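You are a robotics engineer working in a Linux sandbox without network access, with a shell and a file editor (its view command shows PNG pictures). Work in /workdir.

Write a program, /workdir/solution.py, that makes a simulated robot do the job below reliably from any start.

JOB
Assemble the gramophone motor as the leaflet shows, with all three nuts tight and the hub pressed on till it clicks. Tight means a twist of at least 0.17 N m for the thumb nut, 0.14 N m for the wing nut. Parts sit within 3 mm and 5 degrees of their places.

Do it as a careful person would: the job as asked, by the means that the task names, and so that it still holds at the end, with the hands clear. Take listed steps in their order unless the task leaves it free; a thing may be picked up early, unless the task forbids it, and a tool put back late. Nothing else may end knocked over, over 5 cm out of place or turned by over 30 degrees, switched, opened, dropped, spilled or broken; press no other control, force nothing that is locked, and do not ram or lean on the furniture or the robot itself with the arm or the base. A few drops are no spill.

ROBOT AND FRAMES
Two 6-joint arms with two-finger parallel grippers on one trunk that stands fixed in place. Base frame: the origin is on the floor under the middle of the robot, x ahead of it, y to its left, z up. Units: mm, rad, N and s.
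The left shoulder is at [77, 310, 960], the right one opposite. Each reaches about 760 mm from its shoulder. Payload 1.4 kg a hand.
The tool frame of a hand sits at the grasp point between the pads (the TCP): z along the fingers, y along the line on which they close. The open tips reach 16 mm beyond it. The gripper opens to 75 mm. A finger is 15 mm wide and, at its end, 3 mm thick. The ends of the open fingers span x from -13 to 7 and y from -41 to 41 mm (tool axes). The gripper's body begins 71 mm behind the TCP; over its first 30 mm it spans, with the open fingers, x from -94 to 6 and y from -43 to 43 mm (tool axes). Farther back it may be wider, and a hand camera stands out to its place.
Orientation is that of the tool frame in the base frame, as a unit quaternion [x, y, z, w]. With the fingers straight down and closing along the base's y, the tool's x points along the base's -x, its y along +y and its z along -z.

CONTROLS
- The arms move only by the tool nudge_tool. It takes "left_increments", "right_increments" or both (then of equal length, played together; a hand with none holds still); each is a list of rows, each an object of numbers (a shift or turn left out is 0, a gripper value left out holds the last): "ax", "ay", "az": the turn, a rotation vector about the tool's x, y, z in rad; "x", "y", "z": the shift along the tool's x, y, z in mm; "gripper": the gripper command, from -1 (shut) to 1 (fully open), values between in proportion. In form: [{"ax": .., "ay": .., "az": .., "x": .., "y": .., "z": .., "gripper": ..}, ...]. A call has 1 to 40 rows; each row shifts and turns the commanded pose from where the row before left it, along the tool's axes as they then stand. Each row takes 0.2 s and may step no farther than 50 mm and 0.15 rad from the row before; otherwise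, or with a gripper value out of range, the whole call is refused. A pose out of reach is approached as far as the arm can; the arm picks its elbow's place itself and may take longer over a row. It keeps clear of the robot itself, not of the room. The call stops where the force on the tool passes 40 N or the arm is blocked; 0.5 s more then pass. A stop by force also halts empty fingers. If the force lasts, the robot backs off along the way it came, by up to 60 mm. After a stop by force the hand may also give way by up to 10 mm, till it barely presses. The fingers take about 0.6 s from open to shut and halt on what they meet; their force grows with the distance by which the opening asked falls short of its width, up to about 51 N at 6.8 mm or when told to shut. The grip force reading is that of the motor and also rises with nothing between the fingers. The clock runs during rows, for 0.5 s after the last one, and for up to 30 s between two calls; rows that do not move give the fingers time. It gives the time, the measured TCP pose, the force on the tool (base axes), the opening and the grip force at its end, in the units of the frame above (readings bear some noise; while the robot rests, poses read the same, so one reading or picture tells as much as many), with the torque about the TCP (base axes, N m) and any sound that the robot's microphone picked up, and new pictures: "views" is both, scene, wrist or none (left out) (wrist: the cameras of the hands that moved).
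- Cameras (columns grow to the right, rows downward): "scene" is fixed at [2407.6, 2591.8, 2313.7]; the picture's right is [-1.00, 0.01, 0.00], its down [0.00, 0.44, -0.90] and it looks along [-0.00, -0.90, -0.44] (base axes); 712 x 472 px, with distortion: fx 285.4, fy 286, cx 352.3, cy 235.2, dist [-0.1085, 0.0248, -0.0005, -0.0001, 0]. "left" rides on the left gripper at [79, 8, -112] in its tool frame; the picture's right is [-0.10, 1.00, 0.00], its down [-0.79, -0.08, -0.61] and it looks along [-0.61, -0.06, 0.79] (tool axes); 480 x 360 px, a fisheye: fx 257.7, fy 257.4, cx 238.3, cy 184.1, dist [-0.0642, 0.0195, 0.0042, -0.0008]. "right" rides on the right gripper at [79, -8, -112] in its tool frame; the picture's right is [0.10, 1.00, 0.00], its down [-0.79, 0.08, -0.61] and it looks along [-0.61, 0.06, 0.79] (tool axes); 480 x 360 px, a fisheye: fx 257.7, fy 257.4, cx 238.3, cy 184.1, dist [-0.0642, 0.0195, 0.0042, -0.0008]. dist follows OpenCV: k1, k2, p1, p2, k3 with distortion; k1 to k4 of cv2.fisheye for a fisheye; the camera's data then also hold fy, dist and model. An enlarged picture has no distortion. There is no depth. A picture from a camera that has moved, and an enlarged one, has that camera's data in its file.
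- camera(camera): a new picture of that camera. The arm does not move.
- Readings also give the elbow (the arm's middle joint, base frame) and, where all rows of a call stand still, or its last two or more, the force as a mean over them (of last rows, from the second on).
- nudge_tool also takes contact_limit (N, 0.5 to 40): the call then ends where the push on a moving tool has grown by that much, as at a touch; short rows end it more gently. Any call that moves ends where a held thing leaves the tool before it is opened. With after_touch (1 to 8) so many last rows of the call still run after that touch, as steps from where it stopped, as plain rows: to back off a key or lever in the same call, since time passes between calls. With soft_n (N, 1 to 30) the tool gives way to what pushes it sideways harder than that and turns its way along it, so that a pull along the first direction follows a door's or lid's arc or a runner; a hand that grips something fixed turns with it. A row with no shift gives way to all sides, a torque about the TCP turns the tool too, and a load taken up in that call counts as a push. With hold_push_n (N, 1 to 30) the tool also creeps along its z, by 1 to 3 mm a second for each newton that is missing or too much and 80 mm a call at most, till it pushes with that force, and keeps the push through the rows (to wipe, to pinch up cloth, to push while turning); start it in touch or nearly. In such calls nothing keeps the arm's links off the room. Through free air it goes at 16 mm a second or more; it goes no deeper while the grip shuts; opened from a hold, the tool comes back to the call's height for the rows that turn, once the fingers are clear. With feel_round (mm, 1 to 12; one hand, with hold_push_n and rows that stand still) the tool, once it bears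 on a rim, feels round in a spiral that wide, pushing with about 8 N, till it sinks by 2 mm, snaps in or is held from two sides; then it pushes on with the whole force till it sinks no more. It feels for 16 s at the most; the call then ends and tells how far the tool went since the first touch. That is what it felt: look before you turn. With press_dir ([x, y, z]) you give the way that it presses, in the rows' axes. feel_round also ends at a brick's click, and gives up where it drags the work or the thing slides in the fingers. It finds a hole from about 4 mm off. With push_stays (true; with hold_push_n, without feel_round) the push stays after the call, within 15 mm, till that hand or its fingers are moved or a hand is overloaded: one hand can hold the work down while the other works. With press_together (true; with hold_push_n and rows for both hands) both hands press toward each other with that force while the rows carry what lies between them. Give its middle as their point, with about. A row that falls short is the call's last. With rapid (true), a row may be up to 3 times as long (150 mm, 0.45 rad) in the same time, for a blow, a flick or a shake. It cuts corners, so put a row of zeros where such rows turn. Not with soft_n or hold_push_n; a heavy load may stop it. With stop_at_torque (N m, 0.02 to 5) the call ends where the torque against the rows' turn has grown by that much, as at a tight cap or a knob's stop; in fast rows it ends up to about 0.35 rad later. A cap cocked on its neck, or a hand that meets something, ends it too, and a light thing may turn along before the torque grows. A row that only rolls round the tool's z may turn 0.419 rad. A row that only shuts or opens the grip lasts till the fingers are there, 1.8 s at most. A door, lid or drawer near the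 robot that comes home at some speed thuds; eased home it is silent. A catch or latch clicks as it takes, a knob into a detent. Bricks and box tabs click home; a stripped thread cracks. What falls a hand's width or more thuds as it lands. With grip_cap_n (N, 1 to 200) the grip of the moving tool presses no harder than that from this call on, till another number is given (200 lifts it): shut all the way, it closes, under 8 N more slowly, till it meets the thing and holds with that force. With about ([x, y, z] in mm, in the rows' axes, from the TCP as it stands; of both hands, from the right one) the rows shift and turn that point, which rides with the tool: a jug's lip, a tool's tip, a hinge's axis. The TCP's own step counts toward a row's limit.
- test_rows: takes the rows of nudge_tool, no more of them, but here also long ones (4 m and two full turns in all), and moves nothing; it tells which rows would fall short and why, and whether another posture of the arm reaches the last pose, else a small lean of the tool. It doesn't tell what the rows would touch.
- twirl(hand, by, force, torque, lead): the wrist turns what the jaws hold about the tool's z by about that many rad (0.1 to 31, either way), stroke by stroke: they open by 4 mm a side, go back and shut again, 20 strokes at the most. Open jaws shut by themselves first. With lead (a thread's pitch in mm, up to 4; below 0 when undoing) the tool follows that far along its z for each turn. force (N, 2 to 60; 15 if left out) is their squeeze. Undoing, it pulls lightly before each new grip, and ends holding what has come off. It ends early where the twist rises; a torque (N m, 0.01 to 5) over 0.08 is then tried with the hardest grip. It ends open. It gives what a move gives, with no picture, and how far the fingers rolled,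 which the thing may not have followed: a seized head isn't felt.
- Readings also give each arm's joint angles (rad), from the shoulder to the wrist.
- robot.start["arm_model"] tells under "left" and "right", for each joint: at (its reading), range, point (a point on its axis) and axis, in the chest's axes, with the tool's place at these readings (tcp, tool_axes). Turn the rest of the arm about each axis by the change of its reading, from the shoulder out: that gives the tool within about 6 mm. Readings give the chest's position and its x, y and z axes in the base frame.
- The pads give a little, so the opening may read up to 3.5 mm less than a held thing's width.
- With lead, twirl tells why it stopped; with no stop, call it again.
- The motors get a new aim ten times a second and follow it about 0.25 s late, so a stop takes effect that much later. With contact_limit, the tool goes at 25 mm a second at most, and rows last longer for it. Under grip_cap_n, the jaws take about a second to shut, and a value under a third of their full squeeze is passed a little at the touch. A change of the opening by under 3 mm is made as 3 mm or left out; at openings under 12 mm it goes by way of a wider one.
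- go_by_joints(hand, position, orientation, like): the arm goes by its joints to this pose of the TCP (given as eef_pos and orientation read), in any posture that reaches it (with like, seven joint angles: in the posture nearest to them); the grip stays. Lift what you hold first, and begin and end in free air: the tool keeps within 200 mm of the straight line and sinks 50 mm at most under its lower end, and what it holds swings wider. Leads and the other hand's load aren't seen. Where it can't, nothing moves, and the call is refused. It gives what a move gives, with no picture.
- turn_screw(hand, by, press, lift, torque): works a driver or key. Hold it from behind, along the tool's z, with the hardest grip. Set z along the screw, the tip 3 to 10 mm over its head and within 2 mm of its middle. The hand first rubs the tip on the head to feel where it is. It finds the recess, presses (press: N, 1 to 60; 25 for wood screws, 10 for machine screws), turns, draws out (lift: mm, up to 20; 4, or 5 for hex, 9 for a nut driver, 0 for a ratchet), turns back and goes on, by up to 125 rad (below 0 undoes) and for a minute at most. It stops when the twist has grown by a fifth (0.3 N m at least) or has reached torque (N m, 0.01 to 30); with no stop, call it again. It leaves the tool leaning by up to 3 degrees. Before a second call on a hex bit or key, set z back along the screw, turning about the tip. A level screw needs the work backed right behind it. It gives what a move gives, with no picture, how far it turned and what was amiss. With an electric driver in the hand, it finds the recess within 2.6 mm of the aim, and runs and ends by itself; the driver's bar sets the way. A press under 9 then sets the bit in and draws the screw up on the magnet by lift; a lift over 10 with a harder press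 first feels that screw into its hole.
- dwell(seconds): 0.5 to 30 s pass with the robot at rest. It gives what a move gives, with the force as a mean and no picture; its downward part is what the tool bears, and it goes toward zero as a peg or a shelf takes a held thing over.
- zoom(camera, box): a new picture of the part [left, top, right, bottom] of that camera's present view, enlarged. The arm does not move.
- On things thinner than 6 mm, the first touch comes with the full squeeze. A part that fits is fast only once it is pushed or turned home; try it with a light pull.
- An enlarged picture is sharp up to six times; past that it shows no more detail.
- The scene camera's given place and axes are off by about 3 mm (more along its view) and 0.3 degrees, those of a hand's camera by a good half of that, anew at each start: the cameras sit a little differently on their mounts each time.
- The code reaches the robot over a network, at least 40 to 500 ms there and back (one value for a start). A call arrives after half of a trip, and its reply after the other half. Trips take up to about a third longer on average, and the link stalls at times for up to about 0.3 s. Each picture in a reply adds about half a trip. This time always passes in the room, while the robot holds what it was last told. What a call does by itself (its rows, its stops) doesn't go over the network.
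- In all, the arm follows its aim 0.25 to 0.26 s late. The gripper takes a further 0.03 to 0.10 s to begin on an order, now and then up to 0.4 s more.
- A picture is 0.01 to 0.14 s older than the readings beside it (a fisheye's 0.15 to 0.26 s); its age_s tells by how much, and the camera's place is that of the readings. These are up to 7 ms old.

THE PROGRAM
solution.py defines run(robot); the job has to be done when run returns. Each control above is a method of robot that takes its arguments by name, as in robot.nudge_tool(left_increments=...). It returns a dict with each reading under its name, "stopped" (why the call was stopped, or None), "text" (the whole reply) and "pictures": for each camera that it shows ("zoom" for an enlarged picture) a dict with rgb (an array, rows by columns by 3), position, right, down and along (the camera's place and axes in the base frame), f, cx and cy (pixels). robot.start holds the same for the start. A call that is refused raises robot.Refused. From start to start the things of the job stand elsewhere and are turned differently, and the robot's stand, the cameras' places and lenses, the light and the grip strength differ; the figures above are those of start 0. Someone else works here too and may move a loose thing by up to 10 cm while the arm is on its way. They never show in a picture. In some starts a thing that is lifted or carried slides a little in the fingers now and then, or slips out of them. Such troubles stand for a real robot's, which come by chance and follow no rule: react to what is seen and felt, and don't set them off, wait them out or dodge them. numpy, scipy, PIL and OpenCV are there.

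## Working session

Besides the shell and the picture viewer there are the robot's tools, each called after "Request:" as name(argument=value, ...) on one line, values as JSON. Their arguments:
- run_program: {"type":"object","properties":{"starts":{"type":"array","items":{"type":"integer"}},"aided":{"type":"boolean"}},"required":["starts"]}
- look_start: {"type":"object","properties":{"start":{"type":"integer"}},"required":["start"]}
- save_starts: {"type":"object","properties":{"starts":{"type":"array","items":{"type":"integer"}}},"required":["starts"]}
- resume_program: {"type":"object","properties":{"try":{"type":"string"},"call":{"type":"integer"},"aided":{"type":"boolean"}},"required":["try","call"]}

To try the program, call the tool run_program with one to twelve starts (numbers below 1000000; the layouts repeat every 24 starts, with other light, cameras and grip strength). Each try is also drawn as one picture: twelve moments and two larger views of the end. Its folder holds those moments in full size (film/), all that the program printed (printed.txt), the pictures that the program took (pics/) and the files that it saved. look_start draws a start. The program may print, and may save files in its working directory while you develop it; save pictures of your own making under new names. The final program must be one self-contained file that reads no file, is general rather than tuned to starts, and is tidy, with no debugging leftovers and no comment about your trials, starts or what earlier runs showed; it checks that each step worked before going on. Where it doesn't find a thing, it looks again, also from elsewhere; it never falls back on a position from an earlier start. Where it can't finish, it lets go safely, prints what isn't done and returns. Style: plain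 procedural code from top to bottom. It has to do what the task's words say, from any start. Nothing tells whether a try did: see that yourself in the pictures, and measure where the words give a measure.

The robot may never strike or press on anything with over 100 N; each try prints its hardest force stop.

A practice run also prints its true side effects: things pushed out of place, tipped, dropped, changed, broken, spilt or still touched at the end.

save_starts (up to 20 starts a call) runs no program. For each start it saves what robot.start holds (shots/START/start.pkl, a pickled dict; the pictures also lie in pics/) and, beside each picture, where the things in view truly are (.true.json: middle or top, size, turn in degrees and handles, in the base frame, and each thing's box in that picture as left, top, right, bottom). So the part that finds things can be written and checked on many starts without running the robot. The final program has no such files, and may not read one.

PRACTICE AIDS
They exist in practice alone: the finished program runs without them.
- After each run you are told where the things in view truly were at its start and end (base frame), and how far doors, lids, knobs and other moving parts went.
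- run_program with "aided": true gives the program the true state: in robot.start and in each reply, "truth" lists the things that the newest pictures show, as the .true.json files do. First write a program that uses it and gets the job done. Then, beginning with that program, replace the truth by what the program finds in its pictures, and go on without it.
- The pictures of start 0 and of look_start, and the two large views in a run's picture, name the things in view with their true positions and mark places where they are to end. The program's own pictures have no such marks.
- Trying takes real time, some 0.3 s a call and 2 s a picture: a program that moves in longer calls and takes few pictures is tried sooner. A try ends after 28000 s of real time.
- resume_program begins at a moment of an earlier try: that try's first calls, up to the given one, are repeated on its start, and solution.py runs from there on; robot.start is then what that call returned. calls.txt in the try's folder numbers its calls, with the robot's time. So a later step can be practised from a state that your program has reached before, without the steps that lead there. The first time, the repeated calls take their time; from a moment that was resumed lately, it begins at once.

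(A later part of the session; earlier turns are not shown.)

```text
[598 t=938 r=2837/2365]   ov188 refit right hub score 0.71/877 moved [-1.6  0.2  2.5 -0.6 -0.4  0. ] [123.3  59.3  19.5] head 69 tilt 1 TRUE [122.  57.  16.] d [-1. -2. -3.] yaw 28.0 tilt 0
[599 t=940 r=2838/2366]     steer drop 0.0 miss [-0.7 -0.1 -1.6 -0.5 -0.2 -0. ] z 29.9 slack 2.3 Fz -0.3
[600 t=940 r=2839/2366]     steer drop 0.0 miss [-0.5 -0.6 -1.1 -0.1 -0.1 -0.1] z 29.4 slack 3.1 Fz 0.2
[602 t=944 r=2851/2379]   took hub True gap 46.6 grip force 57.2
[603 t=946 r=2854/2382]   travel right miss [ 1.8  1.3  4.7  0.2 -0.7 -0.3] gap 46.6 weight 1.2
[604 t=946 r=2855/2383]   ov189 held hub True score 0.60 moved [-0.1  0.5 -0.1 -0.   0.1  0. ] gap 46.6 [ -2.1 -31.9 131.3] head 15 tilt 1 TRUE [ -2. -32. 130.] d [ 0. -0. -1.] yaw -26.0 tilt 1
[605 t=946 r=2857/2384]   ov190 bed_offset right score 0.55/1372 moved [-1.3 -1.   1.1 -0.1 -0.1 -0.1] 
[606 t=948 r=2859/2386]     steer drop 0.0 miss [-0.1 -0.9 -0.3 -0.1 -0.4 -0.1] z 142.1 slack -3.4 Fz -0.9
[607 t=948 r=2860/2387]   ov191 bed_offset right score 0.54/1371 moved [-0.2  0.4  0.  -0.  -0.   0. ] 
[608 t=949 r=2862/2389]     steer drop 6.0 miss [-0.9 -0.9  2.9 -0.5  0.2  0.2] z 139.0 slack -0.2 Fz -0.6
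[609 t=950 r=2863/2390]     steer drop 3.7 miss [-1.2 -0.1  1.7 -0.3  0.2  0.1] z 137.3 slack 1.8 Fz -0.4
[610 t=951 r=2864/2391]     steer drop 2.0 miss [ 0.7 -0.1  3.3 -0.3  0.2  0.1] z 134.0 slack 0.5 Fz 0.1
[611 t=952 r=2865/2392]     steer drop 0.3 miss [ 1.4  0.9  0.2  0.5 -0.   0.2] z 133.8 slack 0.4 Fz -1.6
[612 t=953 r=2866/2393]     steer drop 0.3 miss [ 0.8  0.2  1.4 -0.1 -0.1 -0.3] z 132.4 slack -0.7 Fz -2.1
[613 t=953 r=2867/2394]     steer drop 0.3 miss [-0.7 -0.4 -0.1  0.3  0.1  0.3] z 132.5 slack -0.2 Fz -1.2
[614 t=955 r=2874/2400]     steer drop 3.7 miss [ 0.9 -0.1  7.2  0.2 -0.3 -0.1] z 125.3 slack 2.6 Fz -1.2
[614 t=955 r=2874/2400]   touch_down True goal [ -5.19 -33.05 120.81]
[615 t=957 r=2884/2410]   lowered, height -0.7
[619 t=962 r=2921/2447] HEARD snap
[619 t=964 r=2921/2447]   pressed True [-0.2  1.3 17.9]
[623 t=969 r=2944/2470]   ov192 bed_offset right score 0.57/1411 moved [-1.5 -0.5  0.7 -0.1 -0.   0. ] 
[624 t=969 r=2946/2471]   ov193 HEIGHT hub -1.4 score 0.67 [ -0.1 -30.7 108.6] head 15 tilt 0 TRUE [ -1. -31. 109.] d [-1. -0.  0.] yaw -27.0 tilt 1
[624 t=969 r=2946/2471] checkpoint hub
The motor is assembled.

start 125: the program ran to its end; ended at 939 s after 573 calls; force stops 0; side effects: none; picture: runs/040_start125/film.png
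truly, at the start (base frame, mm): spring barrel middle [570.0, 115.0, 768.0], turned -90.0 degrees; second wheel middle [570.0, -270.0, 788.0], turned -90.0 degrees; turntable spindle middle [570.0, -420.0, 805.0], turned -90.0 degrees; governor middle [570.0, -350.0, 789.0], turned -90.0 degrees; speed brake middle [497.0, -410.0, 790.0], turned -90.0 degrees; pillar middle [490.0, -285.0, 791.0], turned -90.0 degrees; pillar middle [490.0, -345.0, 791.0], turned -90.0 degrees; motor bridge middle [475.0, 183.0, 771.0], turned -90.0 degrees; pawl middle [311.0, -9.0, 745.0], turned 88.0 degrees; ratchet wheel middle [537.0, 218.0, 756.0], turned 5.0 degrees; thumb nut middle [372.0, 134.0, 759.0], turned 75.0 degrees; thumb nut middle [328.0, -47.0, 759.0], turned 124.0 degrees; wing nut middle [352.0, -225.0, 760.0], turned -26.0 degrees; turntable hub middle [594.0, -11.0, 768.0], turned 95.0 degrees; bridge rest middle [475.0, 183.0, 757.0], turned -90.0 degrees; motor bed middle [465.0, -85.0, 804.0], turned -90.0 degrees
truly, at the end (base frame, mm): spring barrel middle [465.0, -35.0, 786.0], turned -129.0 degrees; second wheel middle [465.0, -80.0, 798.0], turned -15.0 degrees; turntable spindle middle [465.0, -116.0, 813.0], turned -45.0 degrees; governor middle [464.0, -144.0, 799.0], turned -15.0 degrees; speed brake middle [436.0, -144.0, 798.0], turned -90.0 degrees; pillar middle [465.0, 15.0, 799.0], turned -15.0 degrees; pillar middle [465.0, -186.0, 799.0], turned -166.0 degrees; motor bridge middle [465.0, -85.0, 839.0], turned -90.0 degrees; pawl middle [469.0, -61.0, 843.0], turned -89.0 degrees; ratchet wheel middle [465.0, -35.0, 842.0], turned -58.0 degrees; thumb nut middle [465.0, 15.0, 845.0], turned 69.0 degrees; thumb nut middle [465.0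, -185.0, 845.0], turned 68.0 degrees; wing nut middle [465.0, -35.0, 857.0], turned 127.0 degrees; turntable hub middle [465.0, -116.0, 861.0], turned 83.0 degrees; peg board middle [529.0, -345.0, 767.0], turned -90.0 degrees; bridge rest middle [475.0, 183.0, 757.0], turned -90.0 degrees
.7 lead [-1.1  1.1  0.6]
[545 t=896 r=2579/2112]   ov178 bed_offset right score 0.63/1001 moved [-1.6  1.2  2.9 -0.4 -0.6 -0.1] 
[546 t=896 r=2580/2113]   ov179 HEIGHT wing nut -0.9 score 0.62 [  0.   50.  103.6] head -143 tilt 0 TRUE [  0.  50. 105.] d [-0.  0.  1.] yaw 127.0 tilt 0
[546 t=896 r=2580/2113] checkpoint wing nut
[546 t=896 r=2580/2113] PLAN hub left cost 2.5 leans 35 35 from [131.27  73.21  16.08] to SEAT
[548 t=904 r=2586/2119]   travel left miss [0.3 0.9 0.1 0.2 0.1 0.1] gap 68.0 
[549 t=904 r=2588/2120]   ov180 identify left ['hub'] [131.27  73.21  16.08] -> True (hub merit 0.57 score 0.60 [133.   72.4  17. ] head -40 tilt 0 TRUE [129.  74.  16.] d [-4.  2. -1.] yaw 95.0 tilt 0)
[551 t=906 r=2590/2122]   ov181 refit left hub score 0.65/845 moved [-2.9  0.6  0.9  0.1  0.1  0. ] [130.1  73.   17.9] head -34 tilt 0 TRUE [129.  74.  16.] d [-1.  1. -2.] yaw 95.0 tilt 0
[552 t=907 r=2591/2123]     steer drop 0.0 miss [-0.5 -0.2 -3.   0.3  0.2  0.2] z 29.3 slack 2.5 Fz 0.4
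[553 t=908 r=2592/2124]     steer drop 0.0 miss [ 0.4 -0.7  0.8 -0.1 -0.  -0.3] z 25.5 slack 0.9 Fz -0.8
[555 t=912 r=2604/2136]   took hub True gap 47.0 grip force 59.1
[556 t=914 r=2608/2140]   travel left miss [ 1.5 -0.2  8.  -0.5 -1.1  0. ] gap 47.0 weight 1.4
[557 t=914 r=2609/2140]   ov182 held hub True score 0.58 moved [-0.7  0.3 -0.5 -0.1 -0.4  0.1] gap 47.0 [ -1.3 -30.9 128.1] head -45 tilt 1 TRUE [ -3. -31. 126.] d [-2. -0. -2.] yaw 83.0 tilt 1
[558 t=914 r=2611/2141]   ov183 bed_offset left score 0.49/1306 moved [ 0.7  0.9  2.9 -0.  -0.2 -0. ] 
[559 t=916 r=2613/2144]     steer drop 0.0 miss [ 0.6  0.7 -0.4  0.2 -0.1  0.2] z 140.9 slack -5.0 Fz -0.9
[560 t=916 r=2614/2144]   ov184 bed_offset left score 0.49/993 moved [0.5 0.5 0.1 0.  0.  0. ] 
[561 t=917 r=2615/2146]     steer drop 6.0 miss [ 0.4 -0.   4.6  0.1  0.5 -0.2] z 135.8 slack -4.2 Fz 0.1
[562 t=919 r=2623/2153]     steer drop 8.2 miss [ 0.5 -1.9  8.3 -0.2  0.1 -0.1] z 127.5 slack 5.7 Fz -0.4
[562 t=919 r=2623/2153]   touch_down True goal [ -3.45 -25.35 119.63]
[563 t=921 r=2632/2163]   lowered, height -0.5
[567 t=927 r=2668/2198] HEARD snap
[567 t=929 r=2668/2198]   pressed True [ 0.1 -1.  20. ]
[571 t=935 r=2696/2226]   ov185 bed_offset left score 0.51/1062 moved [-0.7  0.4  2.2 -0.  -0.2 -0.2] 
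[572 t=935 r=2697/2227]   ov186 HEIGHT hub -1.4 score 0.67 [  1.1 -31.9 108.6] head -45 tilt 0 TRUE [  0. -31. 109.] d [-1.  1.  0.] yaw 83.0 tilt 0
[572 t=935 r=2697/2227] checkpoint hub
The motor is assembled.

start 126: the program ran to its end; ended at 1076 s after 571 calls; force stops 0; side effects: none; picture: runs/040_start126/film.png
truly, at the start (base frame, mm): spring barrel middle [574.0, 250.0, 768.0], turned -11.0 degrees; second wheel middle [570.0, -170.0, 788.0], turned -90.0 degrees; turntable spindle middle [570.0, -320.0, 805.0], turned -90.0 degrees; governor middle [570.0, -250.0, 789.0], turned -90.0 degrees; speed brake middle [497.0, -310.0, 790.0], turned -90.0 degrees; pillar middle [490.0, -185.0, 791.0], turned -90.0 degrees; pillar middle [490.0, -245.0, 791.0], turned -90.0 degrees; motor bridge middle [475.0, 283.0, 771.0], turned -90.0 degrees; pawl middle [311.0, 13.0, 743.0], turned -77.0 degrees; ratchet wheel middle [689.0, 275.0, 744.0], turned 91.0 degrees; thumb nut middle [367.0, -255.0, 759.0], turned 0.0 degrees; thumb nut middle [313.0, 177.0, 750.0], turned 157.0 degrees; wing nut middle [371.0, 99.0, 760.0], turned -80.0 degrees; turntable hub middle [581.0, 164.0, 768.0], turned -78.0 degrees; bridge rest middle [475.0, 283.0, 757.0], turned -90.0 degrees; peg board middle [530.0, -245.0, 767.0], turned -90.0 degrees
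truly, at the end (base frame, mm): spring barrel middle [465.0, 65.0, 786.0], turned -58.0 degrees; second wheel middle [465.0, 20.0, 798.0], turned -38.0 degrees; turntable spindle middle [465.0, -16.0, 813.0], turned -58.0 degrees; governor middle [465.0, -44.0, 799.0], turned -15.0 degrees; speed brake middle [436.0, -44.0, 798.0], turned -90.0 degrees; pillar middle [465.0, 115.0, 799.0], turned -84.0 degrees; pillar middle [465.0, -85.0, 799.0], turned -150.0 degrees; motor bridge middle [465.0, 15.0, 839.0], turned -90.0 degrees; pawl middle [469.0, 39.0, 843.0], turned -90.0 degrees; ratchet wheel middle [465.0, 65.0, 842.0], turned 34.0 degrees; thumb nut middle [465.0, -85.0, 845.0], turned 7.0 degrees; thumb nut middle [465.0, 115.0, 845.0], turned 84.0 degrees; wing nut middle [465.0, 65.0, 857.0], turned 135.0 degrees; turntable hub middle [465.0, -16.0, 861.0], turned -113.0 degrees; bridge rest middle [475.0, 283.0, 757.0], turned -90.0 degrees; peg board middle [529.0, -245.0, 767.0], turned -90.0 degrees
49.03  15.8 ] -> True (hub merit 0.63 score 0.65 [116.6 149.8  15.9] head -10 tilt 1 TRUE [116. 149.  16.] d [-1. -1.  0.] yaw -78.0 tilt 0)
[545 t=1037 r=2819/2341]   ov175 refit left hub score 0.72/859 moved [-0.8 -0.1  0.7  0.5  0.5 -0.1] [115.8 149.7  16.5] head -10 tilt 0 TRUE [116. 149.  16.] d [ 0. -1. -1.] yaw -78.0 tilt 0
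[546 t=1039 r=2821/2342]     steer drop 0.0 miss [-2.1 -1.  -1.7  0.2  0.3  0. ] z 27.7 slack 2.4 Fz -1.0
[547 t=1040 r=2822/2343]     steer drop 0.0 miss [ 0.9 -0.7  3.1  0.1  0.1  0.1] z 22.9 slack -1.1 Fz -0.1
[548 t=1041 r=2823/2344]     steer drop 0.0 miss [-0.7  0.6 -1.4  0.1  0.2  0.2] z 27.4 slack 1.0 Fz 0.4
[550 t=1045 r=2836/2357]   took hub True gap 46.5 grip force 56.0
[551 t=1048 r=2840/2361]   travel left miss [ 0.7 -0.2  3.4 -0.4 -0.3  0.1] gap 46.5 weight 1.3
[552 t=1048 r=2841/2362]   ov176 held hub True score 0.58 moved [-0.3 -0.  -0.4 -0.1  0.1  0. ] gap 46.5 [  0.5 -28.8 133.2] head -45 tilt 1 TRUE [  0. -29. 132.] d [-1. -0. -1.] yaw -113.0 tilt 1
[553 t=1048 r=2843/2363]   ov177 bed_offset left score 0.63/943 moved [-0.8  0.2  1.7 -0.2 -0.2 -0.1] 
[554 t=1050 r=2844/2365]     steer drop 0.0 miss [ 0.7 -0.5  0.1 -0.2 -0.6  0.1] z 143.7 slack -3.3 Fz -0.7
[555 t=1050 r=2845/2366]   ov178 bed_offset left score 0.62/943 moved [ 0.3  0.5  0.4 -0.  -0.   0.1] 
[556 t=1052 r=2847/2367]     steer drop 6.0 miss [ 1.  -0.1  6.6  0.   0.1  0.2] z 137.3 slack -3.6 Fz -1.3
[557 t=1053 r=2848/2368]     steer drop 0.3 miss [ 1.2  0.  -0.1  0.   0.1  0.2] z 137.4 slack -3.2 Fz -1.6
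[558 t=1054 r=2849/2369]     steer drop 0.3 miss [-0.2  1.6 -3.8  0.2  0.4  0.1] z 141.2 slack 1.0 Fz -0.1
[559 t=1055 r=2850/2370]     steer drop 3.5 miss [-0.7  0.4  2.4  0.2 -0.   0.2] z 138.9 slack 2.1 Fz -0.7
[560 t=1056 r=2851/2371]     steer drop 1.1 miss [-0.4 -0.2  2.1  0.2 -0.1  0.2] z 136.8 slack 1.1 Fz -0.2
[561 t=1058 r=2856/2376]     steer drop 5.5 miss [ 1.1 -1.  13.4 -0.3 -0.4 -0.2] z 123.3 slack -0.3 Fz -0.2
[561 t=1058 r=2856/2376]   touch_down True goal [ -2.33 -28.39 123.24]
[561 t=1058 r=2856/2376]   lowered, height 0.1
[565 t=1063 r=2898/2418] HEARD snap
[565 t=1065 r=2898/2418]   pressed True [-3.1  1.1 18.5]
[569 t=1071 r=2921/2441]   ov179 bed_offset left score 0.62/1024 moved [ 0.3  1.9  1.8 -0.  -0.3  0.2] 
[570 t=1071 r=2923/2443]   ov180 HEIGHT hub -2.5 score 0.71 [  0.9 -31.9 107.5] head -45 tilt 1 TRUE [  0. -31. 109.] d [-1.  1.  1.] yaw -113.0 tilt 0
[570 t=1071 r=2923/2443] checkpoint hub
The motor is assembled.

start 127: the program ran to its end; ended at 2274 s after 692 calls; force stops 1, the hardest at 67 N; side effects: none; picture: runs/040_start127/film.png
truly, at the start (base frame, mm): spring barrel middle [599.0, 173.0, 768.0], turned 8.0 degrees; second wheel middle [570.0, -220.0, 788.0], turned -90.0 degrees; turntable spindle middle [570.0, -370.0, 805.0], turned -90.0 degrees; governor middle [570.0, -300.0, 789.0], turned -90.0 degrees; speed brake middle [497.0, -360.0, 790.0], turned -90.0 degrees; pillar middle [490.0, -235.0, 791.0], turned -90.0 degrees; pillar middle [490.0, -295.0, 791.0], turned -90.0 degrees; motor bridge middle [475.0, 233.0, 771.0], turned -90.0 degrees; pawl middle [316.0, 19.0, 745.0], turned 81.0 degrees; ratchet wheel middle [699.0, 238.0, 744.0], turned 111.0 degrees; thumb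 nut middle [364.0, 135.0, 759.0], turned -159.0 degrees; thumb nut middle [409.0, -283.0, 759.0], turned -120.0 degrees; wing nut middle [406.0, 175.0, 760.0], turned -2.0 degrees; turntable hub middle [590.0, 2.0, 768.0], turned 57.0 degrees; bridge rest middle [475.0, 233.0, 757.0], turned -90.0 degrees; motor bed middle [465.0, -35.0, 804.0], turned -90.0 degrees
truly, at the end (base frame, mm): spring barrel middle [465.0, 15.0, 786.0], turned -30.0 degrees; second wheel middle [465.0, -30.0, 798.0], turned -31.0 degrees; turntable spindle middle [465.0, -66.0, 813.0], turned -45.0 degrees; governor middle [465.0, -94.0, 799.0], turned -15.0 degrees; speed brake middle [437.0, -94.0, 798.0], turned -90.0 degrees; pillar middle [465.0, 65.0, 799.0], turned -39.0 degrees; pillar middle [465.0, -136.0, 799.0], turned -131.0 degrees; motor bridge middle [465.0, -34.0, 839.0], turned -90.0 degrees; pawl middle [319.0, -6.0, 745.0], turned 89.0 degrees; ratchet wheel middle [465.0, 15.0, 842.0], turned 53.0 degrees; thumb nut middle [465.0, 65.0, 845.0], turned -164.0 degrees; thumb nut middle [465.0, -135.0, 845.0], turned -122.0 degrees; wing nut middle [465.0, 15.0, 857.0], turned -179.0 degrees; turntable hub middle [465.0, -66.0, 861.0], turned 61.0 degrees; bridge rest middle [475.0, 233.0, 757.0], turned -90.0 degrees; peg board middle [529.0, -295.0, 767.0], turned -90.0 degrees
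225 r=4448/3026]   ov208 bed_offset left score 0.72/1054 moved [ 0.8  1.6  0.3 -0.5 -0.1  0.3] 
[667 t=2225 r=4450/3027]   ov209 HEIGHT wing nut 1.2 score 0.54 [  0.3  49.3 105.7] head 91 tilt 0 TRUE [  0.  50. 105.] d [-0.  1. -1.] yaw -179.0 tilt 0
[667 t=2225 r=4450/3027] checkpoint wing nut
[667 t=2225 r=4450/3027] PLAN hub left cost 2.3 leans 36 35 from [127.66  36.25  15.84] to SEAT
[668 t=2230 r=4452/3029]   travel left miss [-0.2  1.3 -6.3 -0.   0.7  0.4] gap 67.9 
[669 t=2230 r=4454/3030]   ov210 identify left ['hub'] [127.66  36.25  15.84] -> True (hub merit 0.69 score 0.69 [126.2  37.8  16.2] head -57 tilt 0 TRUE [125.  37.  16.] d [-1. -1. -0.] yaw 57.0 tilt 0)
[671 t=2234 r=4456/3032]   ov211 refit left hub score 0.74/845 moved [-1.3 -1.9  0.2 -0.2 -0.1  0. ] [124.8  35.9  16.3] head -49 tilt 0 TRUE [125.  37.  16.] d [ 0.  1. -0.] yaw 57.0 tilt 0
[672 t=2236 r=4458/3034]     steer drop 0.0 miss [-0.1 -1.4  0.3 -0.2  0.  -0. ] z 24.4 slack 0.3 Fz 1.0
[674 t=2240 r=4466/3042]   took hub True gap 47.0 grip force 57.8
[675 t=2243 r=4469/3045]   travel left miss [ 3.7 -1.   7.4 -0.6 -0.9  0.7] gap 47.0 weight 1.2
[676 t=2243 r=4470/3046]   ov212 held hub True score 0.63 moved [ 0.1 -0.1  0.2 -0.1  0.2  0.1] gap 47.0 [ -3.8 -29.6 129.4] head -45 tilt 1 TRUE [ -4. -29. 128.] d [-0.  1. -1.] yaw 61.0 tilt 1
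[677 t=2243 r=4472/3047]   ov213 bed_offset left score 0.57/940 moved [-0.7  0.1  1.3 -0.3 -0.3  0.1] 
[678 t=2246 r=4474/3049]     steer drop 0.0 miss [-1.6 -0.5  1.1 -0.4 -0.3  0. ] z 139.9 slack -5.1 Fz -1.1
[679 t=2246 r=4475/3050]   ov214 bed_offset left score 0.58/955 moved [-0.2  0.   0.  -0.   0.   0. ] 
[680 t=2249 r=4479/3054]     steer drop 5.8 miss [-0.9  0.7  4.8 -0.3 -0.1  0.2] z 135.6 slack -3.6 Fz 0.0
[681 t=2250 r=4480/3056]     steer drop 1.0 miss [-0.2 -0.2  1.2 -0.1  0.1  0.1] z 134.4 slack -3.7 Fz -1.1
[682 t=2252 r=4486/3061]     steer drop 6.3 miss [ 1.3 -0.9  7.  -0.   0.2 -0.2] z 127.4 slack 5.1 Fz -0.2
[682 t=2252 r=4486/3061]   touch_down True goal [ -4.92 -26.74 120.08]
[683 t=2255 r=4493/3069]   lowered, height -0.9
[686 t=2259 r=4520/3095] HEARD snap
[686 t=2262 r=4520/3095]   pressed True [ 1.2 -1.1 15.5]
[690 t=2268 r=4537/3112]   ov215 bed_offset left score 0.57/999 moved [-0.   0.7  0.8 -0.3 -0.3  0.2] 
[691 t=2268 r=4538/3113]   ov216 HEIGHT hub -1.1 score 0.70 [  1.1 -31.5 108.9] head -45 tilt 0 TRUE [  0. -31. 109.] d [-1.  0.  0.] yaw 61.0 tilt 0
[691 t=2268 r=4538/3113] checkpoint hub
The motor is assembled.

start 128: the program ran to its end; ended at 1189 s after 687 calls; force stops 0; side effects: none; picture: runs/040_start128/film.png
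truly, at the start (base frame, mm): spring barrel middle [570.0, 165.0, 768.0], turned -90.0 degrees; second wheel middle [570.0, -220.0, 788.0], turned -90.0 degrees; turntable spindle middle [570.0, -370.0, 805.0], turned -90.0 degrees; governor middle [570.0, -300.0, 789.0], turned -90.0 degrees; speed brake middle [497.0, -360.0, 790.0], turned -90.0 degrees; pillar middle [490.0, -235.0, 791.0], turned -90.0 degrees; pillar middle [490.0, -295.0, 791.0], turned -90.0 degrees; motor bridge middle [475.0, 233.0, 771.0], turned -90.0 degrees; pawl middle [404.0, 189.0, 757.0], turned -29.0 degrees; ratchet wheel middle [555.0, 300.0, 756.0], turned -121.0 degrees; thumb nut middle [430.0, -353.0, 759.0], turned -115.0 degrees; thumb nut middle [296.0, -253.0, 747.0], turned 25.0 degrees; wing nut middle [339.0, 1.0, 760.0], turned -144.0 degrees; turntable hub middle [620.0, 66.0, 768.0], turned -178.0 degrees; bridge rest middle [475.0, 233.0, 757.0], turned -90.0 degrees; peg board middle [530.0, -295.0, 767.0], turned -90.0 degrees
truly, at the end (base frame, mm): spring barrel middle [465.0, 15.0, 786.0], turned -141.0 degrees; second wheel middle [464.0, -30.0, 798.0], turned -34.0 degrees; turntable spindle middle [465.0, -66.0, 813.0], turned -60.0 degrees; governor middle [465.0, -94.0, 799.0], turned -15.0 degrees; speed brake middle [436.0, -94.0, 798.0], turned -90.0 degrees; pillar middle [464.0, 65.0, 799.0], turned -37.0 degrees; pillar middle [465.0, -135.0, 799.0], turned -152.0 degrees; motor bridge middle [465.0, -34.0, 839.0], turned -90.0 degrees; pawl middle [469.0, -10.0, 843.0], turned -89.0 degrees; ratchet wheel middle [465.0, 15.0, 842.0], turned 168.0 degrees; thumb nut middle [465.0, -135.0, 845.0], turned -93.0 degrees; thumb nut middle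 [465.0, 65.0, 845.0], turned -154.0 degrees; wing nut middle [465.0, 15.0, 857.0], turned 136.0 degrees; turntable hub middle [465.0, -66.0, 861.0], turned 167.0 degrees; bridge rest middle [475.0, 233.0, 757.0], turned -90.0 degrees; peg board middle [529.0, -295.0, 767.0], turned -90.0 degrees
3174/2750]   ov196 bed_offset left score 0.68/914 moved [-1.7 -1.3  1.3 -0.3 -0.4  0.1] 
[662 t=1144 r=3175/2751]   ov197 HEIGHT wing nut 0.0 score 0.62 [  0.9  50.6 104.5] head 46 tilt 0 TRUE [  0.  50. 105.] d [-1. -1.  0.] yaw 136.0 tilt 0
[662 t=1144 r=3175/2751] checkpoint wing nut
[662 t=1144 r=3176/2751] PLAN hub left cost 2.3 leans 36 35 from [156.19 100.82  15.91] to SEAT
[663 t=1150 r=3179/2754]   travel left miss [ 0.6  0.3  1.2 -0.6 -0.1 -0. ] gap 67.7 
[664 t=1150 r=3180/2755]   ov198 identify left ['hub'] [156.19 100.82  15.91] -> True (hub merit 0.53 score 0.55 [155.8 101.1  16.3] head -32 tilt 0 TRUE [155. 101.  16.] d [-1. -0. -0.] yaw -178.0 tilt 0)
[666 t=1153 r=3183/2758]   ov199 refit left hub score 0.68/848 moved [-1.8 -1.3  0.6  0.2 -0.1  0. ] [154.1  99.8  16.9] head -30 tilt 0 TRUE [155. 101.  16.] d [ 1.  1. -1.] yaw -178.0 tilt 0
[667 t=1154 r=3184/2759]     steer drop 0.0 miss [-0.5 -1.2 -1.3 -0.1 -0.3  0.2] z 26.6 slack 2.9 Fz 0.4
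[669 t=1158 r=3193/2768]   took hub True gap 47.0 grip force 51.0
[670 t=1161 r=3196/2770]   travel left miss [ 1.4 -1.5  5.  -0.6 -0.5  0.4] gap 47.0 weight 1.3
[671 t=1161 r=3197/2771]   ov200 held hub True score 0.63 moved [-0.2  0.  -0.   0.  -0.2 -0. ] gap 47.0 [ -1.8 -30.  130.7] head -45 tilt 1 TRUE [ -1. -29. 129.] d [ 1.  1. -2.] yaw 167.0 tilt 1
[672 t=1161 r=3198/2772]   ov201 bed_offset left score 0.54/1244 moved [-1.6  0.2  1.9 -0.2 -0.3  0.2] 
[673 t=1164 r=3200/2774]     steer drop 0.0 miss [-0.4 -0.1 -0.2 -0.1 -0.3  0.3] z 142.5 slack -3.6 Fz 0.0
[674 t=1164 r=3201/2774]   ov202 bed_offset left score 0.53/1242 moved [ 0.1 -0.   0.1  0.  -0.  -0. ] 
[675 t=1165 r=3202/2776]     steer drop 6.0 miss [ 0.4 -0.8  4.5  0.1  0.  -0.1] z 138.0 slack -2.1 Fz -1.7
[676 t=1166 r=3203/2777]     steer drop 2.1 miss [-0.2 -0.3 -0.2  0.2  0.2 -0.1] z 138.2 slack 0.2 Fz -0.2
[677 t=1169 r=3209/2783]     steer drop 8.8 miss [ 1.2 -0.9 12.4 -0.5 -0.1 -0.1] z 125.8 slack 5.7 Fz -1.2
[677 t=1169 r=3209/2783]   touch_down True goal [ -4.79 -27.58 121.43]
[678 t=1171 r=3217/2791]   lowered, height -0.6
[681 t=1175 r=3253/2827] HEARD snap
[681 t=1177 r=3253/2827]   pressed True [ 2.6 -2.7 16. ]
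[685 t=1183 r=3279/2852]   ov203 bed_offset left score 0.54/1005 moved [-1.6  0.7  1.3 -0.2 -0.3  0.1] 
[686 t=1183 r=3280/2853]   ov204 HEIGHT hub -1.3 score 0.71 [  1.4 -32.  108.7] head -45 tilt 0 TRUE [  0. -31. 109.] d [-1.  1.  0.] yaw 167.0 tilt 0
[686 t=1183 r=3280/2853] checkpoint hub
The motor is assembled.
```

```bash
cd /workdir && ls && ls runs | tail -15 && ls runs/040_start127 | head -30 && wc -l src/*.py
```

```text
__pycache__
mk.sh
old
pics
runs
shots
solution.py
src
start0
tmp
039_start97
039_start98
039_start99
040_start107
040_start120
040_start121
040_start122
040_start123
040_start124
040_start125
040_start126
040_start127
040_start128
040_start96
040_start97
calls.txt
film
film.png
log.pkl
ov_001.jpg
ov_002.jpg
ov_003.jpg
ov_004.jpg
ov_005.jpg
ov_006.jpg
ov_007.jpg
ov_008.jpg
ov_009.jpg
ov_010.jpg
ov_011.jpg
ov_012.jpg
ov_013.jpg
ov_014.jpg
ov_015.jpg
ov_016.jpg
ov_017.jpg
ov_018.jpg
ov_019.jpg
ov_020.jpg
ov_021.jpg
ov_022.jpg
ov_023.jpg
ov_024.jpg
ov_025.jpg
ov_026.jpg
   139 src/10_math.py
   193 src/20_solids.py
   192 src/25_things.py
   212 src/30_vision.py
   409 src/40_arm.py
    99 src/50_survey.py
   298 src/55_finding.py
   295 src/60_grips.py
   363 src/70_handling.py
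    96 src/75_fastening.py
   104 src/80_job.py
    95 src/base0.py
   198 src/devhook.py
   149 src/eng0.py
    21 src/exp1.py
    31 src/exp10.py
    13 src/exp11.py
    18 src/exp12.py
    21 src/exp13.py
    36 src/exp14.py
    32 src/exp15.py
    41 src/exp16.py
    32 src/exp17.py
    52 src/exp18.py
    26 src/exp19.py
    28 src/exp2.py
    15 src/exp20.py
    22 src/exp21.py
    18 src/exp22.py
    28 src/exp3.py
    32 src/exp4.py
    21 src/exp5.py
    58 src/exp6.py
    28 src/exp7.py
    17 src/exp8.py
    20 src/exp9.py
     1 src/first.py
     1 src/full.py
  3454 total
```

```bash
cd /workdir && cat src/60_grips.py
```

```text
# ---------------------------------------------------------------- the parts, and how they can be held

ANY_TURN = [spin(angle) for angle in np.arange(24) * np.pi / 12]
LEAN_STEP, LEAN_STEPS = 5 * DEG, 72


def part(m, weight, seat, rise, grips, likes=ANY_TURN, thread=0.0, tight=0.0):
    """seat is where it belongs and rise how far above that it meets its post. likes are the motions that
    leave it the same. A nut slides down till thread mm over its seat, and is tightened to tight N m."""
    longest = np.ptp(corners_of(m), axis=0)[2 if len(likes) > 1 else 1:].max()
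    centre = np.average([lump.mean(0) for lump in m.lumps], 0, [ConvexHull(lump).volume for lump in m.lumps])
    planes = ConvexHull(corners_of(m) - centre).equations
    return SimpleNamespace(solid=m, pose=None, fixed=False, weight=weight, seat=seat, rise=rise, grips=grips,
                           likes=likes, thread=thread, tight=tight, longest=longest, centre=centre, failures=[],
                           faces=planes[:, :3] / -planes[:, 3:])


def is_round(thing):
    return len(thing.likes) > 2


def round_grip(level, width, bite, cost=0.0):
    """bite is how far the tips reach past the grip's centre."""
    return [SimpleNamespace(centre=(0, 0, level), turn=np.eye(3), width=width, bite=bite, cost=cost)]


def flat_grip(centres, closing, width, bite, cost=0.0):
    """closing is the part's direction along which the fingers close."""
    return [SimpleNamespace(centre=centre, turn=turn_onto((0, 1, 0), way * np.array(closing)), width=width, bite=bite, cost=cost)
            for centre in centres for way in (1, -1)]


def make_parts():
    """The parts in the leaflet's order."""
    pillar, nut, one_way = round_grip(46, 16, 14), round_grip(9, 23.4, 6), [np.eye(4)]
    either_end = ANY_TURN + [pose(rot([np.pi, 0, 0]), (0, 0, 62)) @ T for T in ANY_TURN]
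    return {
        'barrel': part(make_barrel(), 3.6, shift(0, ARBOR, WASHER_TOP), 87, round_grip(24, 58, 8) + round_grip(2, 72, 6, 3)),
        'spindle': part(make_spindle(), 0.5, shift(0, BUSH, PLATE_TOP), 20,
                        round_grip(74, 6.9, 14) + round_grip(42, 17, 5, 1.5)),
        'second wheel': part(make_second_wheel(), 1.4, shift(0, WHEEL_POST, WASHER_TOP), 67,
                             round_grip(50, 17.7, 6) + round_grip(18, 12.6, 6, 1.5) + round_grip(38, 55, 6, 2)),
        'governor': part(make_governor(), 0.75, shift(0, GOVERNOR_POST, WASHER_TOP), 67,
                         round_grip(54, 32, 9) + round_grip(8, 10, 5, 1.5)),
        'brake': part(make_brake(), 0.5, shift(BRAKE_X, np.mean(BRAKE_PINS), PLATE_TOP), 9,
                      flat_grip([(-2, 0, 47)], (0, 1, 0), 13.6, 11) + flat_grip([(0.5, 0, 32)], (1, 0, 0), 12.6, 6, 1.5)
                      + flat_grip([(0.5, 0, 24)], (0, 1, 0), 13.6, 6, 2) + flat_grip([(0, 0, 5)], (0, 1, 0), 37.7, 6, 2.5), one_way),
        'left pillar': part(make_pillar(), 0.75, shift(0, STUD, PLATE_TOP), 87, pillar, either_end),
        'right pillar': part(make_pillar(), 0.75, shift(0, -STUD, PLATE_TOP), 87, pillar, either_end),
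        'bridge': part(make_bridge(), 2.0, shift(0, 0, BRIDGE_LEVEL), 28, flat_grip([(0, 0, 4)], (1, 0, 0), 40, 7), one_way),
        'left thumb nut': part(make_thumb_nut(), 0.3, shift(0, STUD, BRIDGE_TOP), 17, nut, thread=6, tight=0.3),
        'right thumb nut': part(make_thumb_nut(), 0.3, shift(0, -STUD, BRIDGE_TOP), 17, nut, thread=6, tight=0.3),
        'pawl': part(make_pawl(), 0.1, shift(*PAWL_PIN, BRIDGE_TOP) @ spin(167 * DEG), 11,
                     flat_grip([(1, 0, 6)], (0, 1, 0), 10.9, 4) + flat_grip([(7.6, -0.7, 5)], (1, -0.1, 0), 26.2, 4, 1)
                     + flat_grip([(14, 0.5, 6)], (0, 1, 0), 7, 4, 2.5) + flat_grip([(1, 0, 5), (13, 0.5, 5)], UP, 10, 3, 2)
                     + flat_grip([(7.6, -0.7, 1.5), (7.6, -0.7, 8.5), (7.3, -3.7, 5), (7.9, 2.3, 5)], (1, -0.1, 0), 26.2, 4, 3)
                     + flat_grip([(7, 1.2, 1.5), (7, 1.2, 5), (7, 1.2, 8.5)], (1, 0.18, 0), 25.6, 4, 3), one_way),
        'ratchet': part(make_ratchet(), 0.4, shift(0, ARBOR, BRIDGE_TOP), 19, round_grip(5, 37.5, 4)),
        'wing nut': part(make_wing_nut(), 0.2, shift(0, ARBOR, BRIDGE_TOP + 8), 11,
                         flat_grip([(0, 0, 14)], (0, 1, 0), 41.8, 7) + flat_grip([(5.5, 0, 5.75)], UP, 11.5, 3, 2)
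                         + flat_grip([(0, 0, 14)], (0.14, 1, 0), 41.8, 7, 0.1) + flat_grip([(0, 0, 14)], (-0.14, 1, 0), 41.8, 7, 0.1),
                         [spin(0), spin(np.pi)], thread=7.5, tight=0.25),
        'hub': part(make_hub(), 0.8, shift(0, BUSH, 94), 12, round_grip(17, 48, 7) + round_grip(5, 21.6, 4, 1.5)),
    }


def make_stands():
    """What else stands on the bench: in which region, which hand looks for it from where, and what is on it."""
    def stand(m, region, hand, lookout, load):
        return SimpleNamespace(solid=m, pose=None, fixed=False, region=region, hand=hand, lookout=lookout, load=load)

    return {'bridge rest': stand(make_bridge_rest(), (0, 270, BOARD_TOP), 'left', (10, 270, 290), {'bridge': shift(0, 0, 10)}),
            'leaflet': stand(make_leaflet(), (220, 0, TABLE_TOP), 'left', (400, 60, 450), {}),
            'peg board': stand(make_peg_board(), (50, -270, BOARD_TOP), 'right', (65, -260, 290),
                               {name: shift(x, y, 8) for name, (x, y) in PEGS.items()})}


def settled(thing, side):
    """The side on which a part comes to rest when it is let go with the given side down."""
    for _ in range(12):
        side = unit(thing.faces[(thing.faces @ side).argmax()])
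    return side


def same_side(thing, a, b):
    if is_round(thing):
        return any(abs(angle_between(T[:3, :3] @ a, UP) - angle_between(b, UP)) < 0.1 for T in thing.likes[::24])
    return any(angle_between(T[:3, :3] @ a, b) < 0.35 for T in thing.likes)


@lru_cache(maxsize=None)
def rests(name):
    """The sides on which a part lies firmly, each with the slant, in steps, from which it falls back onto it."""
    thing, found = job.things[name], []
    for face in thing.faces[np.argsort(-np.linalg.norm(thing.faces, axis=1))]:
        side = settled(thing, face)
        if not any(same_side(thing, side, other) for other, _ in found):
            around = spokes(np.arange(8) * np.pi / 4) @ turn_onto(UP, side).T
            firm = [all(same_side(thing, settled(thing, rot(axis * (steps + 1.5) * LEAN_STEP) @ side), side) for axis in around)
                    for steps in range(7)]
            found.append((side, (firm + [False]).index(False) - 1))
    return [(side, slant) for side, slant in found if slant >= 0]


def grip_pose(grip, lean, bite):
    """The tool's pose in the part's frame; lean counts in steps."""
    return pose(grip.turn @ downward(0, lean * LEAN_STEP), grip.centre) @ shift(0, 0, bite - TIP)


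def touches(m, points, margin):
    x, y, radius, z0, z1 = m.rods.T
    inside = ((np.hypot(points[:, :1] - x, points[:, 1:2] - y) < radius + margin)
              & (points[:, 2:] > z0 - margin) & (points[:, 2:] < z1 + margin)).any()
    return inside or any(((points @ planes[:, :3].T + planes[:, 3]) < margin).all(1).any() for planes in m.hulls)


@lru_cache(maxsize=None)
def own_grips(name):
    """The (grip, lean) in which the hand keeps clear of the part itself, with the tool's pose."""
    thing = job.things[name]
    every = [(number, lean, grip_pose(grip, lean, grip.bite)) for number, grip in enumerate(thing.grips)
             for lean in range(LEAN_STEPS)]
    return [(number, lean, G) for number, lean, G in every
            if not touches(thing.solid, apply(G, hand_points(thing.grips[number].width + 3)), 0.5)]


def reliefs(name):
    """The relief of all but one part: with a narrow margin, and with a comfortable one."""
    return [relief(standing_things([name]), margin) for margin in (2, 7)]


def headroom(T, points, heights):
    """How high the hand is over the things; only its tips may come close."""
    return clearance(heights, apply(T, points) - np.outer(np.clip((TIP - 4 - points[:, 2]) / 4, 0, 4), UP))


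def strain(hand, T, rise, weight):
    """How awkward it is for the arm to carry a weight up and down from a pose; infinite if it cannot."""
    low = joints_for(hand, T)
    if room_in_joints(low) < 0.03:
        return np.inf
    high = joints_for(hand, shift(0, 0, rise) @ T)
    room = min(room_in_joints(low), room_in_joints(high), JOINT_HIGH[3] - high[3] - 0.02 * weight)
    if room < 0.03:
        return np.inf
    return 0.08 / room + 0.15 * low[5] ** 2 + 0.5 * (low[4] - np.pi / 2) ** 2


def ways_to_hold(name, poses, rise, slack, maps, most_slant=0.6, hands=HANDS):
    """For each (hand, grip, lean), the easiest way to hold the part at one of the poses, with the
    fingers slack mm wider than it and the line on which they close nearly level."""
    thing, ways, ups = job.things[name], {}, np.array([T[2, :3] for T in poses])
    for number, lean, G in own_grips(name):
        grip = thing.grips[number]
        points = hand_points(min(grip.width + slack, FULL_GAP))
        tip_slopes, slants, steepnesses = (-ups @ G[:3, :3]).T
        for i in np.flatnonzero((steepnesses > np.cos(68 * DEG)) & (abs(slants) < most_slant)):
            costs = {hand: strain(hand, poses[i] @ G, rise, thing.weight) for hand in hands}
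            if min(costs.values()) == np.inf:
                continue
            lift = max(0, 0.5 - headroom(poses[i] @ G, points, maps[0]))
            if lift > grip.bite * steepnesses[i] + 6 * abs(tip_slopes[i]) - 2.5:
                continue
            tool = shift(0, 0, lift) @ poses[i] @ G
            cost = (grip.cost + 4 * (1 - steepnesses[i]) + 8 * max(0, tip_slopes[i] - 0.65) + abs(slants[i]) + 0.15 * lift
                    + np.clip(-headroom(tool, points, maps[1]) / 4, 0, 1)
                    + sum(np.linalg.norm(untwist(inv(failed) @ tool) / [30, 30, 30, 0.4, 0.4, 0.4]) < 1 for failed in thing.failures))
            for hand in hands:
                key = hand, number, lean
                if cost + costs[hand] < (ways[key].cost if key in ways else np.inf) and not near_trunk(hand, tool, points):
                    ways[key] = SimpleNamespace(cost=cost + costs[hand], pose=poses[i], up=tool[2, :3], lift=lift, rest=None)
    return ways


def best_move(name, picks, puts):
    """The cheapest grip that suits both ends, or None."""
    shared = [key for key in picks if key in puts]
    if not shared:
        return None
    hand, number, lean = key = min(shared, key=lambda key: picks[key].cost + puts[key].cost)
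    pick, put, grip = picks[key], puts[key], job.things[name].grips[number]
    away = pick.lift * pick.up + max(0, put.lift - pick.lift * pick.up @ put.up) * put.up
    return SimpleNamespace(hand=hand, cost=pick.cost + put.cost, start=pick.pose, goal=put.pose, rest=put.rest,
                           grip=grip_pose(grip, lean, grip.bite) @ pose(p=away), centre=grip.centre,
                           width=grip.width, bite=grip.bite)


def poses_like(thing, T):
    """The poses in which a part lies as at T; those of a round part include some with a level y axis."""
    if is_round(thing):
        x, y, z = T[:3, 2]
        T = pose(rot(np.arctan2(y, x) * UP) @ rot([0, np.arctan2(np.hypot(x, y), z), 0]), T[:3, 3])
    return [T @ like for like in thing.likes]


def seat_poses(thing):
    return [thing.seat @ turn for turn in (ANY_TURN if len(thing.likes) > 1 else thing.likes)]


def lowered(m, T, level):
    """The pose, moved up or down till the solid stands on that level."""
    return shift(0, 0, level - apply(T, corners_of(m))[:, 2].min()) @ T


def free_spots(radius, heights):
    """Roomy places on the board: one between the arms, and one before the left and the right arm."""
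    room = cv2.distanceTransform((abs(heights - BOARD_TOP) < 1).astype(np.uint8), cv2.DIST_L2, 5) * CELL - radius
    places = np.indices(CELLS).transpose(1, 2, 0) * CELL + CORNER
    spots = []
    for y in (0, 260, -260):
        worth = np.minimum(room, 45) - 0.25 * np.linalg.norm(places - apply(job.bases['left'], (370, y, 750))[:2], axis=2)
        spots.append(places[np.unravel_index(np.where(room > 6, worth, worth - 1000).argmax(), CELLS)])
    return spots


def stops_for(name, maps):
    """Where and how the part could be set down on the way to be gripped anew: the ways to hold it
    there, and by how many steps it may be set down aslant."""
    thing, stops = job.things[name], []
    for (x, y), hands in zip(free_spots(size_of(thing.solid) / 3, maps[0]), (HANDS, ['left'], ['right'])):
        for side, slant in rests(name):
            T = pose(turn_onto(side, -UP))
            T = lowered(thing.solid, pose(p=-middle_of(thing.solid, T)) @ T, BOARD_TOP)
            for turn in ANY_TURN[::24 if is_round(thing) and abs(side[2]) > 0.99 else 2]:
                poses = poses_like(thing, shift(x, y, 0) @ turn @ T)
                stops.append((ways_to_hold(name, poses, 45, 12, maps, 0.2, hands), slant))
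    return stops


def with_set_downs(name, puts, stops):
    """Adds to the ways of putting the part those that set it down at a stop from which it can go on."""
    thing, more = job.things[name], dict(puts)
    for ways, most in stops:
        onward = best_move(name, ways, puts)
        for (hand, number, lean), way in ways.items() if onward else ():
            grip = thing.grips[number]
            for slant in range(-most, most + 1):
                key = hand, number, (lean + slant) % LEAN_STEPS
                cost = way.cost + onward.cost + 2 + 2 / (most + 1) + 0.2 * abs(slant) + 2 * (slant / (most + 1)) ** 2
                if key not in more or cost < more[key].cost:
                    T = way.pose @ grip_pose(grip, lean, TIP) @ inv(grip_pose(grip, lean + slant, TIP))
                    more[key] = SimpleNamespace(cost=cost, pose=T, up=way.up, lift=way.lift, rest=way.pose)
    return more


def on_floor(name, T):
    """The pose, moved up or down till the part lies on what is under it."""
    return shift(0, 0, np.clip(way_to_floor(job.things[name].solid, T, UP, floors_for([name])), -15, 15)) @ T


def plan_move(name):
    """The next move that brings the part nearer to its seat: straight there, or to a stop on the way."""
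    thing, maps = job.things[name], reliefs(name)
    picks = ways_to_hold(name, poses_like(thing, thing.pose if is_raised(name) else on_floor(name, thing.pose)), 45, 12, maps)
    puts = ways_to_hold(name, seat_poses(thing), thing.rise + 14, 8, maps)
    move = best_move(name, picks, puts)
    if picks and (move is None or move.cost > 5):
        stops = stops_for(name, maps)
        for _ in range(4):
            puts = with_set_downs(name, puts, stops)
        move = best_move(name, picks, puts)
    return move


def ways_to_drag(name, maps):
    """Level shifts that take a part over free ground to where it can be gripped, the best first."""
    thing, ways = job.things[name], []
    corners = apply(thing.pose, corners_of(thing.solid))
    for length, direction in product((15, 30, 55, 85), spokes(np.arange(8) * np.pi / 4)):
        path = corners + np.linspace(8, length, 8)[:, None, None] * direction
        if path[..., 0].min() > BENCH[0] and level_under(maps[0], path).max() < corners[:, 2].min() + 4:
            there = on_floor(name, pose(p=length * direction) @ thing.pose)
            picks = ways_to_hold(name, poses_like(thing, there), 45, 12, maps)
            ways += [(min(pick.cost for pick in picks.values()) + length / 100, length * direction)] if picks else []
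    return [way for _, way in sorted(ways, key=lambda way: way[0])]


def plan_drag(name):
    """How the shut fingertips can bear on a part and draw it to a better place, or None."""
    thing, maps, points, plans = job.things[name], reliefs(name), hand_points(0.0), []
    top, tips = apply(thing.pose, thing.centre), points[points[:, 2] == TIP]
    top[2] = level_under(relief([(thing.solid, thing.pose)], 2), top)
    leans = 0, 0.35, 0.6, 0.75, 0.85, 0.95, 1, 1.05
    for way in ways_to_drag(name, maps):
        for hand, turn, lean, roll in product(HANDS, np.linspace(-1.2, 1.2, 5), leans, (0, -1.2, 1.2, -1.57, 1.57)):
            R = downward(bearing(hand, top) + turn, lean) @ rot([0, 0, roll])
            lowest = tips[tips @ R[2] < (tips @ R[2]).min() + 0.5].mean(0)
            ends = [pose(R, top - R @ lowest + share * way) for share in (0, 1)]
            cost = max(strain(hand, T, 35, 0) for T in ends) + 2 * lean
            if cost < np.inf and all(headroom(T, points, maps[0]) > 0 and not near_trunk(hand, T, points) for T in ends):
                plans.append(SimpleNamespace(cost=cost, hand=hand, tool=ends[0], way=way))
        if plans:
            break
    return min(plans, key=lambda plan: plan.cost, default=None)
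```

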